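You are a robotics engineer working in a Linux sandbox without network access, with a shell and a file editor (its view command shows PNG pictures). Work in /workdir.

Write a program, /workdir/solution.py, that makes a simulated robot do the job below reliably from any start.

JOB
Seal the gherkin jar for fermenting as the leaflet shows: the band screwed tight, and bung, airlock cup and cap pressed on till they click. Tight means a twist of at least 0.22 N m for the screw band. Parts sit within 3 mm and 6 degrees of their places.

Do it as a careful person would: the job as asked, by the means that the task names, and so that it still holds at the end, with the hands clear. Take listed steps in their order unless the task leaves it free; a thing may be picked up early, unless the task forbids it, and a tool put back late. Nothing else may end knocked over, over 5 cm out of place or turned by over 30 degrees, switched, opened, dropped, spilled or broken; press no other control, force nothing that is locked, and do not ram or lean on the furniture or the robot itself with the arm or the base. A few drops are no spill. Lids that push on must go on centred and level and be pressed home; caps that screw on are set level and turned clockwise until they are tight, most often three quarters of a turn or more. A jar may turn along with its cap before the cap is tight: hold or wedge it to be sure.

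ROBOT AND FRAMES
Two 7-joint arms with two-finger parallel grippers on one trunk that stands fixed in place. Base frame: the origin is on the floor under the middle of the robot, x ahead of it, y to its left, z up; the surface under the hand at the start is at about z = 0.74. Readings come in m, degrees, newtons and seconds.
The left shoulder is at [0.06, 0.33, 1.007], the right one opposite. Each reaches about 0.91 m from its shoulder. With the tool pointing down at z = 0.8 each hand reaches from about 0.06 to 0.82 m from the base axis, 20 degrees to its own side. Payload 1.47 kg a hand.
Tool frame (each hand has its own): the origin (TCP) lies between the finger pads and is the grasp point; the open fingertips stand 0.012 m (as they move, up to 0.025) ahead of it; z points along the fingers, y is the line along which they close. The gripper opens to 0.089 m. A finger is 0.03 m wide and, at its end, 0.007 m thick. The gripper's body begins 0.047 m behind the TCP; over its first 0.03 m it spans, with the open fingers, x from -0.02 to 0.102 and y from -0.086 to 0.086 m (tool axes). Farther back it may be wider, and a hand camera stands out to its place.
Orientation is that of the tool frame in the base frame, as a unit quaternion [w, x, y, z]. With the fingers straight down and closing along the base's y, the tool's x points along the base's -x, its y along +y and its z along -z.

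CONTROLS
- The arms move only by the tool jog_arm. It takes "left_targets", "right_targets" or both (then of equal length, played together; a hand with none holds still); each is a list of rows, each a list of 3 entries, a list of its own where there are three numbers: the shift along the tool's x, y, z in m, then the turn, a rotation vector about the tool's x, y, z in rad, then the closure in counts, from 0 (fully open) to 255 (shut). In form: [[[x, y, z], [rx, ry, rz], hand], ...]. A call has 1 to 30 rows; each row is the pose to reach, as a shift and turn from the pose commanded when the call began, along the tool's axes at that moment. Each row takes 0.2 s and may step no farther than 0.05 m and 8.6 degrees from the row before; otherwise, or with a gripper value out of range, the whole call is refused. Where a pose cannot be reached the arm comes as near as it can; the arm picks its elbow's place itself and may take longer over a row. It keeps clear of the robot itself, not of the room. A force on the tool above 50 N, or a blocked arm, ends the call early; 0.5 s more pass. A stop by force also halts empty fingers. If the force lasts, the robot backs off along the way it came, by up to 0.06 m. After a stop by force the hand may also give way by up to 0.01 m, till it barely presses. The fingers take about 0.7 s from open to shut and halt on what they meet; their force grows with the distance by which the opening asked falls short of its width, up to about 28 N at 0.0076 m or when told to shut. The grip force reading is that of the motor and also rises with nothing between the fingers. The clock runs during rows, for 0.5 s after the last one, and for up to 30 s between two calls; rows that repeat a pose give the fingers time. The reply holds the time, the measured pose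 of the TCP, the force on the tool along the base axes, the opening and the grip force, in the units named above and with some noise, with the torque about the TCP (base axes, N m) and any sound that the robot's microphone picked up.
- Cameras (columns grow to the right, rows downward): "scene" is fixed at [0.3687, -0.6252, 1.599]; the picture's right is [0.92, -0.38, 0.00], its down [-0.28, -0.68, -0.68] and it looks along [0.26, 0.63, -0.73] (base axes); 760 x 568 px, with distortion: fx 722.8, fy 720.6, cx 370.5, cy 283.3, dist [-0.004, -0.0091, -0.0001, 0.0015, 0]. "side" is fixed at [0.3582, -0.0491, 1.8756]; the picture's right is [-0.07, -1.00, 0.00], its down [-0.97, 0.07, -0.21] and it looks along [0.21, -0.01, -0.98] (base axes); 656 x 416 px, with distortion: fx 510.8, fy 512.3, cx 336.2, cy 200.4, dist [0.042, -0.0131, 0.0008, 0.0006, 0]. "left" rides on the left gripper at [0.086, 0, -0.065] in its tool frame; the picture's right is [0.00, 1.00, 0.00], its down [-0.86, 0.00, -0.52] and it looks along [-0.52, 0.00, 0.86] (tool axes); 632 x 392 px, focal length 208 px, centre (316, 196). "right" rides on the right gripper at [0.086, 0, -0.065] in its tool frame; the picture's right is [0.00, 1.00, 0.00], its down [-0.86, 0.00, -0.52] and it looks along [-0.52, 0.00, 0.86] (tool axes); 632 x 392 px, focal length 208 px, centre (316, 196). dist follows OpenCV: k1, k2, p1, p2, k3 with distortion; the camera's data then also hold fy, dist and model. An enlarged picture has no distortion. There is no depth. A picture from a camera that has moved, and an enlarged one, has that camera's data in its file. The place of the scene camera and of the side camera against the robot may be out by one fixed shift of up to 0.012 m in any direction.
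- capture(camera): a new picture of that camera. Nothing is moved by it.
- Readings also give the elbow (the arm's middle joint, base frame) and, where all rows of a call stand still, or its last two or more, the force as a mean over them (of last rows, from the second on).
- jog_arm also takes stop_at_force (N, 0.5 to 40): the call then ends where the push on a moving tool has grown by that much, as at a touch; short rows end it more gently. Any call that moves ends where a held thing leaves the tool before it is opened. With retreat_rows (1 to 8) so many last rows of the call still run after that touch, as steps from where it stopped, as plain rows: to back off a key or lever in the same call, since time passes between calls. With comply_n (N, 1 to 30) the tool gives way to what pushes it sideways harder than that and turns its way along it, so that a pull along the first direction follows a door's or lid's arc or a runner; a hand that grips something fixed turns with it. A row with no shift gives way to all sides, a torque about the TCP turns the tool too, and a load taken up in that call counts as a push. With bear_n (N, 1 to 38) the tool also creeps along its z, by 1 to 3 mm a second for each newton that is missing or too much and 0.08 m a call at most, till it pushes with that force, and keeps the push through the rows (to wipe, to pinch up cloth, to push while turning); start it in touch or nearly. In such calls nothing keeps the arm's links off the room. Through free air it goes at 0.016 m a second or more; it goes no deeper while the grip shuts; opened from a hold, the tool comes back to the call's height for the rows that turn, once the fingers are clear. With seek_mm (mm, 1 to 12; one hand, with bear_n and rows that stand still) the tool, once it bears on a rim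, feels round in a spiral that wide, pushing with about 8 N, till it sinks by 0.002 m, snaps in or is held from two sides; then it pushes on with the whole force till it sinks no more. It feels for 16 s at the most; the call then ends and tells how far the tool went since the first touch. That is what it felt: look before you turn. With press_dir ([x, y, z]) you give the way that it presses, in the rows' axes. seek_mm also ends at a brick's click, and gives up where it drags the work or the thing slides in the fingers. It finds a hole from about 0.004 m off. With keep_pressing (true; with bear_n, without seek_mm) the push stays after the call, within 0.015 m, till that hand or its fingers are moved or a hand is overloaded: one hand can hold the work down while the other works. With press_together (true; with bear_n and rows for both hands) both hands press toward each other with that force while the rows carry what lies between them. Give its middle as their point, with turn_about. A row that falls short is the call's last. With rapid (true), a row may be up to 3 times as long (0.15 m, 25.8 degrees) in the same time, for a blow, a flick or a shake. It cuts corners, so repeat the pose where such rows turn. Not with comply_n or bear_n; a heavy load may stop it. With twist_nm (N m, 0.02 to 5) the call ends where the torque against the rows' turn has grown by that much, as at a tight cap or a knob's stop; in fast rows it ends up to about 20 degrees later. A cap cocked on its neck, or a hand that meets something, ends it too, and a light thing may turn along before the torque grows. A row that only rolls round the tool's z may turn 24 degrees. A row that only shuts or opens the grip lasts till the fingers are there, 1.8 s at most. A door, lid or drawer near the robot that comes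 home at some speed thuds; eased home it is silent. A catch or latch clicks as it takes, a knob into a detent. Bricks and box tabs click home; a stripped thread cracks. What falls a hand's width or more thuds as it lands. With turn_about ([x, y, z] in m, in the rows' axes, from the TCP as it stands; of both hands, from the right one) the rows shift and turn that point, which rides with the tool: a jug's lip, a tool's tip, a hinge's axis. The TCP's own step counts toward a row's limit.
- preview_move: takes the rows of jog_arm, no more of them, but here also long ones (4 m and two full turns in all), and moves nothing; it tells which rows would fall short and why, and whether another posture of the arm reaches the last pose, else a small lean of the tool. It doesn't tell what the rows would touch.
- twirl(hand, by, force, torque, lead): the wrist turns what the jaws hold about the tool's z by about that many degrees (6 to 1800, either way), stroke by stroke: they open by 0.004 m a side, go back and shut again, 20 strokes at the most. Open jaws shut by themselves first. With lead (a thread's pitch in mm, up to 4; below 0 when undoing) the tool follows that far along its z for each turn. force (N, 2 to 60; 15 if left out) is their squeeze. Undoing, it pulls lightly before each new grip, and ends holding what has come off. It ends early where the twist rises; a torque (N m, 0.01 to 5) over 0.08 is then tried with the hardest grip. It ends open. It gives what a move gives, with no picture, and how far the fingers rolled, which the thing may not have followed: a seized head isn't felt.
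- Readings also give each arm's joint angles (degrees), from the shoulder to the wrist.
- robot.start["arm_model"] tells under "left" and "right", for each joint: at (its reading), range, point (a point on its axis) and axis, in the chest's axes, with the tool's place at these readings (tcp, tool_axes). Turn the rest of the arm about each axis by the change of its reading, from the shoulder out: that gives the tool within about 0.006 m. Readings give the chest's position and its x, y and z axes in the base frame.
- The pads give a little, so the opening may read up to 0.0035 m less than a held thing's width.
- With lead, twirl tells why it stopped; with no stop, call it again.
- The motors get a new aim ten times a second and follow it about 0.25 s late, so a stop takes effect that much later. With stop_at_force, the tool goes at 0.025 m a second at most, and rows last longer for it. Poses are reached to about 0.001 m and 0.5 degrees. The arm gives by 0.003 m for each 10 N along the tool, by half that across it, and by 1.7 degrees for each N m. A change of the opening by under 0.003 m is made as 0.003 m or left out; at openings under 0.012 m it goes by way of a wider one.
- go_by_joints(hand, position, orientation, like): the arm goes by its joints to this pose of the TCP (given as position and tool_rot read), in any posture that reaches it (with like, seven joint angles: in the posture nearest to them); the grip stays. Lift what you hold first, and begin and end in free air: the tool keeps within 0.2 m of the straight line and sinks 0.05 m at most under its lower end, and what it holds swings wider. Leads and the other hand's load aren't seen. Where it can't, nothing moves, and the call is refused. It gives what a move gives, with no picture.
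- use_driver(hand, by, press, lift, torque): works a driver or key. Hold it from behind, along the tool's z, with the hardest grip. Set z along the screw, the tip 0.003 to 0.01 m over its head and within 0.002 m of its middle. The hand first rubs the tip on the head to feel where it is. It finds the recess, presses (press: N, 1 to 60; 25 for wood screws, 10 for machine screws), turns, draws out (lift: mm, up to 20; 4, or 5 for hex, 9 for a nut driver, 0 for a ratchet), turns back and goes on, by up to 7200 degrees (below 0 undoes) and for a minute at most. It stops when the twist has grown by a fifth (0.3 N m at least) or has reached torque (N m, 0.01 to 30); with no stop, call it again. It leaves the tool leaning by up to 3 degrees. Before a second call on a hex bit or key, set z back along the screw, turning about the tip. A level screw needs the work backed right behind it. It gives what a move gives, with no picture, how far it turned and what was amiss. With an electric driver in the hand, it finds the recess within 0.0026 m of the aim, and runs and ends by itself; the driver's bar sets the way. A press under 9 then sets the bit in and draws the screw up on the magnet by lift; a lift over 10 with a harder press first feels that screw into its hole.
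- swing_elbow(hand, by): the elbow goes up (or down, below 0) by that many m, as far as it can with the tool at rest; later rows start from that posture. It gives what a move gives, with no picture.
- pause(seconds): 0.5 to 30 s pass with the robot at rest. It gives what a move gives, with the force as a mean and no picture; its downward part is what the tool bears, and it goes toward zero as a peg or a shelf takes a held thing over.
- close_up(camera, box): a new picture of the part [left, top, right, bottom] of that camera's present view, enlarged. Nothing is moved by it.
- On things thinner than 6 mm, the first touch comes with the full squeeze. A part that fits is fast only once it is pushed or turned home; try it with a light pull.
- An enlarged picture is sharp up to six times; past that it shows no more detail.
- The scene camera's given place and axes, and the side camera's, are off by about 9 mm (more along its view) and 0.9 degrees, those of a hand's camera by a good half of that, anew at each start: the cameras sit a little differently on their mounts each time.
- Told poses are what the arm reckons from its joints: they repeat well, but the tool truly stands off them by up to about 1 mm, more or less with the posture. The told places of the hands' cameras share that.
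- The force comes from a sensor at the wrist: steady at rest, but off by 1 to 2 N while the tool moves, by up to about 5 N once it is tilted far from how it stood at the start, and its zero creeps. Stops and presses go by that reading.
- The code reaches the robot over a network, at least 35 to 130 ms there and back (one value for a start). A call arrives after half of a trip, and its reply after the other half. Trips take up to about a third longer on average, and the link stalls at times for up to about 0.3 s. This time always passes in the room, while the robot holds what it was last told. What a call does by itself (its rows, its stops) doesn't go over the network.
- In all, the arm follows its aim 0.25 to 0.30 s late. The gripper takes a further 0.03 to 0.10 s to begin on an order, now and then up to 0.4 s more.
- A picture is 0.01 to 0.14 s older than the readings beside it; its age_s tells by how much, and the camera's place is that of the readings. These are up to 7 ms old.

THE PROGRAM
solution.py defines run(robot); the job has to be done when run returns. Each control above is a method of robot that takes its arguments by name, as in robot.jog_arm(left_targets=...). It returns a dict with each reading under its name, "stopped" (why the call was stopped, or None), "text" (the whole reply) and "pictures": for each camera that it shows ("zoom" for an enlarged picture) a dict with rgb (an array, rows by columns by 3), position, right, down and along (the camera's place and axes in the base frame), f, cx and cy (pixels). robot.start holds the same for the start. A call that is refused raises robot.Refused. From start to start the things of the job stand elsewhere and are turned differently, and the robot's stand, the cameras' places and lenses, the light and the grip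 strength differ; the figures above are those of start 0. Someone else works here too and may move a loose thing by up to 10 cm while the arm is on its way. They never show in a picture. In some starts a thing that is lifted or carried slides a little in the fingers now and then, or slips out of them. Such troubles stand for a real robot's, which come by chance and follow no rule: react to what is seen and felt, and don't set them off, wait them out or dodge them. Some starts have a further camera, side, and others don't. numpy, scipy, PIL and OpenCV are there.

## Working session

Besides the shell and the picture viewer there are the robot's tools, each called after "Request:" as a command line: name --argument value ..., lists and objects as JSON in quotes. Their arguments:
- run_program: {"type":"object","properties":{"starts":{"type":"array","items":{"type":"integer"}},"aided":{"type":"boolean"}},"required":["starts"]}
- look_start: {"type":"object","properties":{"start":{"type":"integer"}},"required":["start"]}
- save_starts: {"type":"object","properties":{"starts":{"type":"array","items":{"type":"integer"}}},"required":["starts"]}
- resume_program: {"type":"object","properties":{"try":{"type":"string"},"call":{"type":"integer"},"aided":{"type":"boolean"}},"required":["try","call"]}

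Start 0 reads:
t: 0.0
left_position: [0.4258, 0.1825, 1.0786]
left_tool_rot: [0.0, 0.0, 1.0, 0.0]
left_wrist_force: [0.0, 0.0, 0.0]
left_ft_torque: [0.0, 0.0, 0.0]
left_finger_gap: 0.0887
left_gripper_force: 0.0
left_joint angles: [66.4, -21.2, -36.4, 115.1, -12.5, 82.5, -146.4]
left_elbow: [0.062, 0.4042, 1.2949]
right_position: [0.3693, -0.1316, 1.1291]
right_tool_rot: [0.0, 0.0, 1.0, -0.001]
right_wrist_force: [0.0, 0.0, 0.0]
right_ft_torque: [0.0, 0.0, 0.0]
right_finger_gap: 0.0887
right_gripper_force: 0.1
right_joint angles: [60.2, -21.9, -21.0, 110.2, -7.8, 90.4, -139.5]
right_elbow: [0.0448, -0.3949, 1.2971]
chest position: [-0.0001, 0.0002, 1.0071]
chest axes: [[1.0, 0.0, 0.0], [0.0, 1.0, 0.0], [0.0, 0.0, 1.0]]
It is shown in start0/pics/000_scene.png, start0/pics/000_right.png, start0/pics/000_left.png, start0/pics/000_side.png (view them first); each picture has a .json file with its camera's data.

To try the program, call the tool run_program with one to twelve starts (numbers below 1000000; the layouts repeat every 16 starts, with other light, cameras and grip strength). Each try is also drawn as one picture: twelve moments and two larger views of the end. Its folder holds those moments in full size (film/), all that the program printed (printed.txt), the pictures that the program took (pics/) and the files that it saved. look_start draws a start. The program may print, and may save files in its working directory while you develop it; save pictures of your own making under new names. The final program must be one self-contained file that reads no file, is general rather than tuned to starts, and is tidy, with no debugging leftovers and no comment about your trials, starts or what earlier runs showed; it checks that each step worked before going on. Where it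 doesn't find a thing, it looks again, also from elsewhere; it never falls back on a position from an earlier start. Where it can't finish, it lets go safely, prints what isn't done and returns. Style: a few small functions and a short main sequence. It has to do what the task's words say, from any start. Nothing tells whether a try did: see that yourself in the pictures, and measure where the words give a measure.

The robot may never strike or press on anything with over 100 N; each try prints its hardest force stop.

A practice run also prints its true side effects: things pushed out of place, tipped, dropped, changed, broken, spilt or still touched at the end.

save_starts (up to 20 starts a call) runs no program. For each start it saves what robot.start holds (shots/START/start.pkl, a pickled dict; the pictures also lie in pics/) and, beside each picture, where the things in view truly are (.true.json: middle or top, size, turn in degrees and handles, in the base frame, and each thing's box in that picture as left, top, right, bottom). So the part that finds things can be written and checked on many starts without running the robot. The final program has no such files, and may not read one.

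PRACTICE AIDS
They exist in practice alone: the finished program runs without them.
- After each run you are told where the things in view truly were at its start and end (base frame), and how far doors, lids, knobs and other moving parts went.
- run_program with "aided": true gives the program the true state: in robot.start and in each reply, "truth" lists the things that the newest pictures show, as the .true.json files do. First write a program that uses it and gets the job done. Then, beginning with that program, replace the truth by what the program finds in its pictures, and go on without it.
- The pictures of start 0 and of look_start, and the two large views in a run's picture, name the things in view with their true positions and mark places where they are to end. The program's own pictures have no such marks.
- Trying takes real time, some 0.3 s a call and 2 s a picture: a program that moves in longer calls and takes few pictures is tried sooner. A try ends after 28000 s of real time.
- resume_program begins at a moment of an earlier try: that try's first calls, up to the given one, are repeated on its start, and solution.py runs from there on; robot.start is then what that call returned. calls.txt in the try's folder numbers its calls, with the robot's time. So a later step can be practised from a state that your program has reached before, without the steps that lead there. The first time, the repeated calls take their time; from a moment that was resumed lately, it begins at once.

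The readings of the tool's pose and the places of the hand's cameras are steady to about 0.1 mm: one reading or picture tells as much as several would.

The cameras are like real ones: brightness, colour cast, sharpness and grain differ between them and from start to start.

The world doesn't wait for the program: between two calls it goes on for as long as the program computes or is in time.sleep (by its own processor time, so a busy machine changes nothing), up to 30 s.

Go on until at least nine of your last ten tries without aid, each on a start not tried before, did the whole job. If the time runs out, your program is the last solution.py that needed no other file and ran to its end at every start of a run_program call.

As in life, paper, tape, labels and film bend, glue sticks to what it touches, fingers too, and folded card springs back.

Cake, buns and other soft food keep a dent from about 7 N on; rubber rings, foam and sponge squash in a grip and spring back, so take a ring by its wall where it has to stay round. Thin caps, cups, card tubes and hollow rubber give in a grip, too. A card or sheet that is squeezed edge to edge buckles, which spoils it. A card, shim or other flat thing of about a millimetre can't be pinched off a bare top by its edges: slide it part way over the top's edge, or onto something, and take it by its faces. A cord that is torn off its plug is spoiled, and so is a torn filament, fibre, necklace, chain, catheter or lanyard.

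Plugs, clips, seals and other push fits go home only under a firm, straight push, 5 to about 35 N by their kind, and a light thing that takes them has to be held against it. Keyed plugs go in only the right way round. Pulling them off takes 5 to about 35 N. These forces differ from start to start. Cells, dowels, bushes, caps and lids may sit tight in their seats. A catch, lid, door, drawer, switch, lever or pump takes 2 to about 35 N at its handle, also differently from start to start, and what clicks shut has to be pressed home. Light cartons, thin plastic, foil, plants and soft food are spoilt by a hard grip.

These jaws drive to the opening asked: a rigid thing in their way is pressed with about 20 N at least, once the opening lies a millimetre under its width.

```bash
cd /workdir; ls -laR . | head -60; cat start0/pics/*.json; nproc; free -g
```

```text
.:
total 16
drwxr-xr-x  4 agent agent 4096 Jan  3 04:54 .
drwxr-xr-x 22 root  root  4096 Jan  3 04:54 ..
drwxr-xr-x  2 agent agent 4096 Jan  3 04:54 pics
drwxr-xr-x  3 agent agent 4096 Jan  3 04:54 start0

./pics:
total 8
drwxr-xr-x 2 agent agent 4096 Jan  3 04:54 .
drwxr-xr-x 4 agent agent 4096 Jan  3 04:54 ..

./start0:
total 12
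drwxr-xr-x 3 agent agent 4096 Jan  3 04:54 .
drwxr-xr-x 4 agent agent 4096 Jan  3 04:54 ..
drwxr-xr-x 2 agent agent 4096 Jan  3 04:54 pics

./start0/pics:
total 1640
drwxr-xr-x 2 agent agent   4096 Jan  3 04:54 .
drwxr-xr-x 3 agent agent   4096 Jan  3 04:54 ..
-rw-r--r-- 1 agent agent    196 Jan  1  1970 000_left.json
-rw-r--r-- 1 agent agent 374085 Jan  1  1970 000_left.png
-rw-r--r-- 1 agent agent    196 Jan  1  1970 000_right.json
-rw-r--r-- 1 agent agent 376551 Jan  1  1970 000_right.png
-rw-r--r-- 1 agent agent    277 Jan  1  1970 000_scene.json
-rw-r--r-- 1 agent agent 547379 Jan  1  1970 000_scene.png
-rw-r--r-- 1 agent agent    277 Jan  1  1970 000_side.json
-rw-r--r-- 1 agent agent 350874 Jan  1  1970 000_side.png
{"position": [0.3383, 0.1831, 1.1431], "right": [-0.0013, 1.0, -0.0004], "down": [0.8562, 0.0013, 0.5166], "along": [0.5166, 0.0004, -0.8562], "f": 207.7, "cx": 316.0, "cy": 196.0, "age_s": 0.093}{"position": [0.284, -0.1322, 1.1938], "right": [-0.0011, 1.0, -0.0022], "down": [0.8561, 0.002, 0.5168], "along": [0.5168, -0.0014, -0.8561], "f": 207.7, "cx": 316.0, "cy": 196.0, "age_s": 0.108}{"position": [0.3687, -0.6252, 1.599], "right": [0.9232, -0.3843, 0.0], "down": [-0.2816, -0.6765, -0.6805], "along": [0.2615, 0.6283, -0.7327], "f": 722.8, "cx": 370.5, "cy": 283.3, "fy": 720.6, "dist": [-0.004, -0.0091, -0.0001, 0.0015, 0], "model": "radial", "age_s": 0.109}{"position": [0.3582, -0.0491, 1.8756], "right": [-0.0672, -0.9977, 0.0], "down": [-0.9749, 0.0656, -0.2128], "along": [0.2123, -0.0143, -0.9771], "f": 510.8, "cx": 336.2, "cy": 200.4, "fy": 512.3, "dist": [0.042, -0.0131, 0.0008, 0.0006, 0], "model": "radial", "age_s": 0.116}2
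               total        used        free      shared  buff/cache   available
Mem:               3           0           3           0           0           3
Swap:              0           0           0
```

View /workdir/start0/pics/000_scene.png

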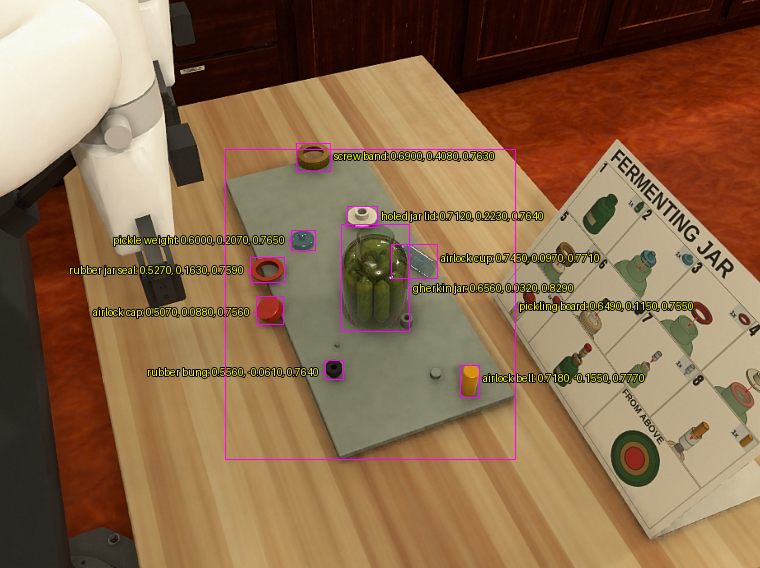

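View /workdir/start0/pics/000_right.png

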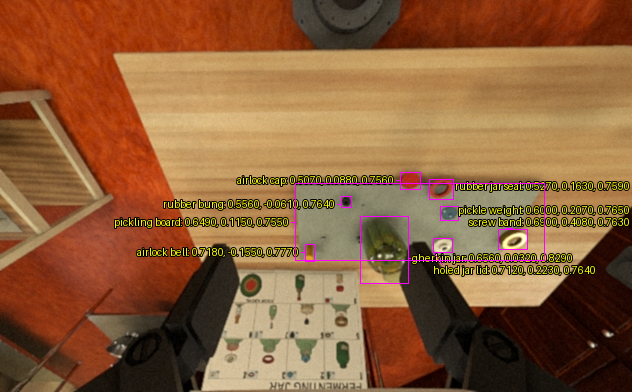

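View /workdir/start0/pics/000_left.png

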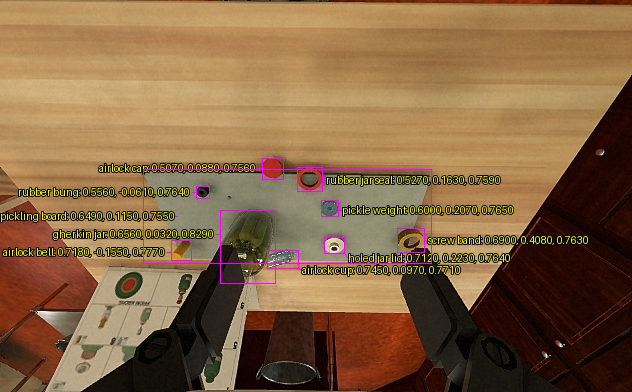

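View /workdir/start0/pics/000_side.png

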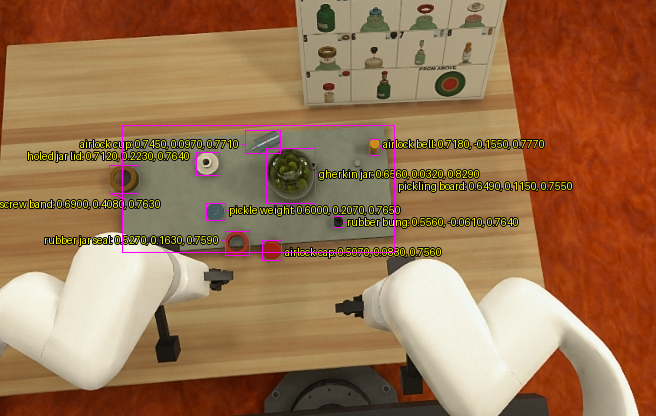

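Request:
save_starts --starts '[0,1,2,3,4,5,6,7,8,9,10,11,12,13,14,15]'

```text
shots/0: start.pkl, pics/000_scene.true.json, pics/000_right.true.json, pics/000_left.true.json, pics/000_side.true.json
shots/1: start.pkl, pics/000_scene.true.json, pics/000_right.true.json, pics/000_left.true.json, pics/000_side.true.json
shots/2: start.pkl, pics/000_scene.true.json, pics/000_right.true.json, pics/000_left.true.json, pics/000_side.true.json
shots/3: start.pkl, pics/000_scene.true.json, pics/000_right.true.json, pics/000_left.true.json, pics/000_side.true.json
shots/4: start.pkl, pics/000_scene.true.json, pics/000_right.true.json, pics/000_left.true.json, pics/000_side.true.json
shots/5: start.pkl, pics/000_scene.true.json, pics/000_right.true.json, pics/000_left.true.json, pics/000_side.true.json
shots/6: start.pkl, pics/000_scene.true.json, pics/000_right.true.json, pics/000_left.true.json, pics/000_side.true.json
shots/7: start.pkl, pics/000_scene.true.json, pics/000_right.true.json, pics/000_left.true.json, pics/000_side.true.json
shots/8: start.pkl, pics/000_scene.true.json, pics/000_right.true.json, pics/000_left.true.json, pics/000_side.true.json
shots/9: start.pkl, pics/000_scene.true.json, pics/000_right.true.json, pics/000_left.true.json, pics/000_side.true.json
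shots/10: start.pkl, pics/000_scene.true.json, pics/000_right.true.json, pics/000_left.true.json, pics/000_side.true.json
shots/11: start.pkl, pics/000_scene.true.json, pics/000_right.true.json, pics/000_left.true.json, pics/000_side.true.json
shots/12: start.pkl, pics/000_scene.true.json, pics/000_right.true.json, pics/000_left.true.json, pics/000_side.true.json
shots/13: start.pkl, pics/000_scene.true.json, pics/000_right.true.json, pics/000_left.true.json, pics/000_side.true.json
shots/14: start.pkl, pics/000_scene.true.json, pics/000_right.true.json, pics/000_left.true.json, pics/000_side.true.json
shots/15: start.pkl, pics/000_scene.true.json, pics/000_right.true.json, pics/000_left.true.json, pics/000_side.true.json
```

```bash
cd /workdir; cat > solution.py <<'E'
import pickle
def run(robot):
    s=robot.start
    print(s.keys()); print(s['text']); print(s['arm_model'])
    for b in ([480,130,760,340],[480,240,760,450],[500,350,760,545],[560,170,700,275],[320,210,460,340],[230,220,350,330],[280,130,400,240],[310,330,500,410]):
        r=robot.close_up(camera='scene',box=b)
    print(r.keys()); print(r['text']); print({k:v for k,v in r['pictures']['zoom'].items() if k!='rgb'}, r['pictures']['zoom']['rgb'].shape)
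    for b in ([295,0,510,110],[295,0,405,70],[400,0,510,70],[295,40,405,110],[400,40,510,110]):
        r=robot.close_up(camera='side',box=b)
E
```

```text
(no output)
```

Request:
run_program --starts '[0]' --aided true

```text
start 0: the program ran to its end; ended at 1 s after 13 calls; force stops 0; side effects: none; picture: runs/002_start0/film.png
truly, at the start (base frame, m): gherkin jar middle [0.656, 0.032, 0.829], turned 86.0 degrees; pickle weight middle [0.6, 0.207, 0.765], turned -15.0 degrees; rubber jar seal middle [0.527, 0.163, 0.759], turned -168.0 degrees; holed jar lid middle [0.712, 0.223, 0.764], turned 60.0 degrees; airlock bell middle [0.718, -0.155, 0.777], turned 64.0 degrees; screw band middle [0.69, 0.408, 0.763], turned -91.0 degrees; rubber bung middle [0.556, -0.061, 0.764], turned 5.0 degrees; airlock cup middle [0.745, 0.097, 0.771], turned 161.0 degrees; airlock cap middle [0.507, 0.088, 0.756], turned -167.0 degrees; pickling board middle [0.649, 0.115, 0.755], turned -90.0 degrees
truly, at the end (base frame, m): gherkin jar middle [0.656, 0.032, 0.829], turned 86.0 degrees; pickle weight middle [0.6, 0.207, 0.765], turned -15.0 degrees; rubber jar seal middle [0.527, 0.163, 0.759], turned -168.0 degrees; holed jar lid middle [0.712, 0.223, 0.764], turned 60.0 degrees; airlock bell middle [0.718, -0.155, 0.777], turned 64.0 degrees; screw band middle [0.69, 0.408, 0.763], turned -91.0 degrees; rubber bung middle [0.556, -0.061, 0.764], turned 5.0 degrees; airlock cup middle [0.745, 0.097, 0.771], turned 161.0 degrees; airlock cap middle [0.507, 0.088, 0.756], turned -167.0 degrees; pickling board middle [0.649, 0.115, 0.755], turned -90.0 degrees
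0]
left_ft_torque: [0.0, 0.0, 0.0]
left_finger_gap: 0.0887
left_gripper_force: 0.0
left_joint angles: [66.4, -21.2, -36.4, 115.1, -12.5, 82.5, -146.4]
left_elbow: [0.062, 0.4042, 1.2949]
right_position: [0.3693, -0.1316, 1.1291]
right_tool_rot: [0.0, 0.0, 1.0, -0.001]
right_wrist_force: [0.0, 0.0, 0.0]
right_ft_torque: [0.0, 0.0, 0.0]
right_finger_gap: 0.0887
right_gripper_force: 0.1
right_joint angles: [60.2, -21.9, -21.0, 110.2, -7.8, 90.4, -139.5]
right_elbow: [0.0448, -0.3949, 1.2971]
chest position: [-0.0001, 0.0002, 1.0071]
chest axes: [[1.0, 0.0, 0.0], [0.0, 1.0, 0.0], [0.0, 0.0, 1.0]]
{'left': {'at': [66.39, -21.21, -36.42, 115.08, -12.53, 82.47, -146.44], 'range': [[-175.0, 175.0], [-116.0, 118.0], [-175.0, 175.0], [-3.0, 181.0], [-175.0, 175.0], [-95.0, 178.0], [-175.0, 175.0]], 'point': [[0.06, 0.33, 0.0], [0.06, 0.33, 0.0], [0.0175, 0.4271, 0.2732], [0.0619, 0.4035, 0.2884], [0.3624, 0.2244, 0.3184], [0.3624, 0.2244, 0.3184], [0.4258, 0.1825, 0.2214]], 'axis': [[0.0, 0.0, -1.0], [0.9163, 0.4005, 0.0], [0.1449, -0.3315, -0.9323], [0.5157, 0.8294, -0.2148], [-0.8263, 0.5477, 0.1315], [0.5526, 0.8335, 0.0002], [0.0002, -0.0004, 1.0]], 'slides': [False, False, False, False, False, False, False], 'tcp': [0.4257, 0.1825, 0.0716], 'tool_axes': [[-1.0, -0.0004, 0.0002], [-0.0004, 1.0, 0.0004], [-0.0002, 0.0004, -1.0]]}, 'right': {'at': [60.17, -21.91, -21.04, 110.22, -7.75, 90.41, -139.54], 'range': [[-175.0, 175.0], [-116.0, 118.0], [-175.0, 175.0], [-3.0, 181.0], [-175.0, 175.0], [-95.0, 178.0], [-175.0, 175.0]], 'point': [[0.06, -0.33, 0.0], [0.06, -0.33, 0.0], [0.0056, -0.4248, 0.2718], [0.0446, -0.3948, 0.2901], [0.3115, -0.1806, 0.369], [0.3115, -0.1806, 0.369], [0.3693, -0.1314, 0.2719]], 'axis': [[0.0, 0.0, 1.0], [-0.8675, 0.4974, 0.0], [-0.1856, -0.3236, 0.9278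], [-0.644, 0.7532, 0.1339], [0.7606, 0.6492, 0.0061], [-0.6492, 0.7606, -0.0009], [-0.0002, -0.0014, -1.0]], 'slides': [False, False, False, False, False, False, False], 'tcp': [0.3692, -0.1316, 0.1221], 'tool_axes': [[-1.0, -0.0004, 0.0002], [-0.0004, 1.0, -0.0014], [-0.0002, -0.0014, -1.0]]}}
dict_keys(['stopped', 'text', '4.00 times; it has an f, cx and cy of its own', 'truth', 'pictures'])
4.00 times; it has an f, cx and cy of its own
{'position': array([ 0.3687, -0.6252,  1.599 ]), 'right': array([ 0.9232, -0.3843,  0.    ]), 'down': array([-0.2816, -0.6765, -0.6805]), 'along': array([ 0.2615,  0.6283, -0.7327]), 'f': 2891.6, 'cx': 242.1, 'cy': -63.7, 'age_s': 0.109} (568, 760, 3)
```

```bash
cd /workdir; ls -R runs/002_start0; head -c 1500 runs/002_start0/printed.txt; cat shots/0/pics/000_scene.true.json; ls shots/*/pics | grep -c side.png; which python python3; python3 -c "import cv2,scipy,numpy;print(cv2.__version__,scipy.__version__,numpy.__version__)"; pip list 2>/dev/null
```

```text
runs/002_start0:
calls.txt
film
film.png
pics
printed.txt
solution.py

runs/002_start0/film:
00_0s.png
01_0s.png
02_0s.png
03_0s.png
04_0s.png
05_0s.png
06_1s.png
07_1s.png
08_1s.png
09_1s.png
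10_1s.png
11_1s.png

runs/002_start0/pics:
000_left.json
000_left.png
000_right.json
000_right.png
000_scene.json
000_scene.png
000_side.json
000_side.png
001_zoom.json
001_zoom.png
002_zoom.json
002_zoom.png
003_zoom.json
003_zoom.png
004_zoom.json
004_zoom.png
005_zoom.json
005_zoom.png
006_zoom.json
006_zoom.png
007_zoom.json
007_zoom.png
008_zoom.json
008_zoom.png
009_zoom.json
009_zoom.png
010_zoom.json
010_zoom.png
011_zoom.json
011_zoom.png
012_zoom.json
012_zoom.png
013_zoom.json
013_zoom.png
dict_keys(['stopped', 'text', 't', 'left_position', 'left_tool_rot', 'left_wrist_force', 'left_ft_torque', 'left_finger_gap', 'left_gripper_force', 'left_joint angles', 'left_elbow', 'right_position', 'right_tool_rot', 'right_wrist_force', 'right_ft_torque', 'right_finger_gap', 'right_gripper_force', 'right_joint angles', 'right_elbow', 'chest position', 'chest axes', 'truth', 'pictures', 'arm_model'])
t: 0.0
left_position: [0.4258, 0.1825, 1.0786]
left_tool_rot: [0.0, 0.0, 1.0, 0.0]
left_wrist_force: [0.0, 0.0, 0.0]
left_ft_torque: [0.0, 0.0, 0.0]
left_finger_gap: 0.0887
left_gripper_force: 0.0
left_joint angles: [66.4, -21.2, -36.4, 115.1, -12.5, 82.5, -146.4]
left_elbow: [0.062, 0.4042, 1.2949]
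right_position: [0.3693, -0.1316, 1.1291]
right_tool_rot: [0.0, 0.0, 1.0, -0.001]
right_wrist_force: [0.0, 0.0, 0.0]
right_ft_torque: [0.0, 0.0, 0.0]
right_finger_gap: 0.0887
right_gripper_force: 0.1
right_joint angles: [60.2, -21.9, -21.0, 110.2, -7.8, 90.4, -139.5]
right_elbow: [0.0448, -0.3949, 1.2971]
chest position: [-0.0001, 0.0002, 1.0071]
chest axes: [[1.0, 0.0, 0.0], [0.0, 1.0, 0.0], [0.0, 0.0, 1.0]]
{'left': {'at': [66.39, -21.21, -36.42, 115.08, -12.53, 82.47, -146.44], 'range': [[-175.0, 175.0], [-116.0, 118.0], [-175.0, 175.0], [-3.0, 181.0], [-175.0, 175.0], [-95.0, 178.0], [-175.0, 175.0]], 'point': [[0.06, 0.33, 0.0], [0.06, 0.33, 0.0], [0.0175, 0.4271, 0.2732], [0.0619, 0.4035, 0.2884], [0.3624, 0.2244, 0.3184], [0.3624, 0.2244, 0.3184], [0.4258, 0.1825, 0.2214]], '{"time_s": 0.0, "things": [{"name": "gherkin jar", "centre": [0.656, 0.032, 0.829], "size": [0.098, 0.098, 0.15], "yaw": 86.0, "tilt": 0, "foot_top_z": [0.754, 0.904], "box": [341, 224, 409, 331]}, {"name": "pickle weight", "centre": [0.6, 0.207, 0.765], "size": [0.039, 0.039, 0.023], "yaw": -15.0, "tilt": 0, "foot_top_z": [0.754, 0.777], "box": [291, 230, 315, 250]}, {"name": "rubber jar seal", "centre": [0.527, 0.163, 0.759], "size": [0.052, 0.052, 0.01], "yaw": -168.0, "tilt": 0, "foot_top_z": [0.754, 0.764], "box": [250, 257, 284, 282]}, {"name": "holed jar lid", "centre": [0.712, 0.223, 0.764], "size": [0.052, 0.052, 0.02], "yaw": 60.0, "tilt": 0, "foot_top_z": [0.754, 0.774], "box": [347, 206, 377, 227]}, {"name": "airlock bell", "centre": [0.718, -0.155, 0.777], "size": [0.022, 0.022, 0.046], "yaw": 64.0, "tilt": 0, "foot_top_z": [0.754, 0.8], "box": [460, 365, 479, 397]}, {"name": "screw band", "centre": [0.69, 0.408, 0.763], "size": [0.06, 0.06, 0.018], "yaw": -91.0, "tilt": 0, "foot_top_z":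 [0.754, 0.772], "box": [296, 143, 330, 171]}, {"name": "rubber bung", "centre": [0.556, -0.061, 0.764], "size": [0.023, 0.023, 0.02], "yaw": 5.0, "tilt": 0, "foot_top_z": [0.754, 0.774], "box": [325, 360, 343, 379]}, {"name": "airlock cup", "centre": [0.745, 0.097, 0.771], "size": [0.034, 0.034, 0.082], "yaw": 161.0, "tilt": 90, "foot_top_z": [0.754, 0.788], "box": [391, 244, 437, 278]}, {"name": "airlock cap", "centre": [0.507, 0.088, 0.756], "size": [0.04, 0.04, 0.014], "yaw": -167.0, "tilt": 28, "foot_top_z": [0.738, 0.773], "box": [256, 296, 283, 324]}, {"name": "pickling board", "centre": [0.649, 0.115, 0.755], "size": [0.6, 0.26, 0.03], "yaw": -90.0, "tilt": 0, "foot_top_z": [0.74, 0.769], "box": [225, 149, 515, 459]}]}16
/bin/python
/bin/python3
4.12.0 1.16.1 2.3.5
```

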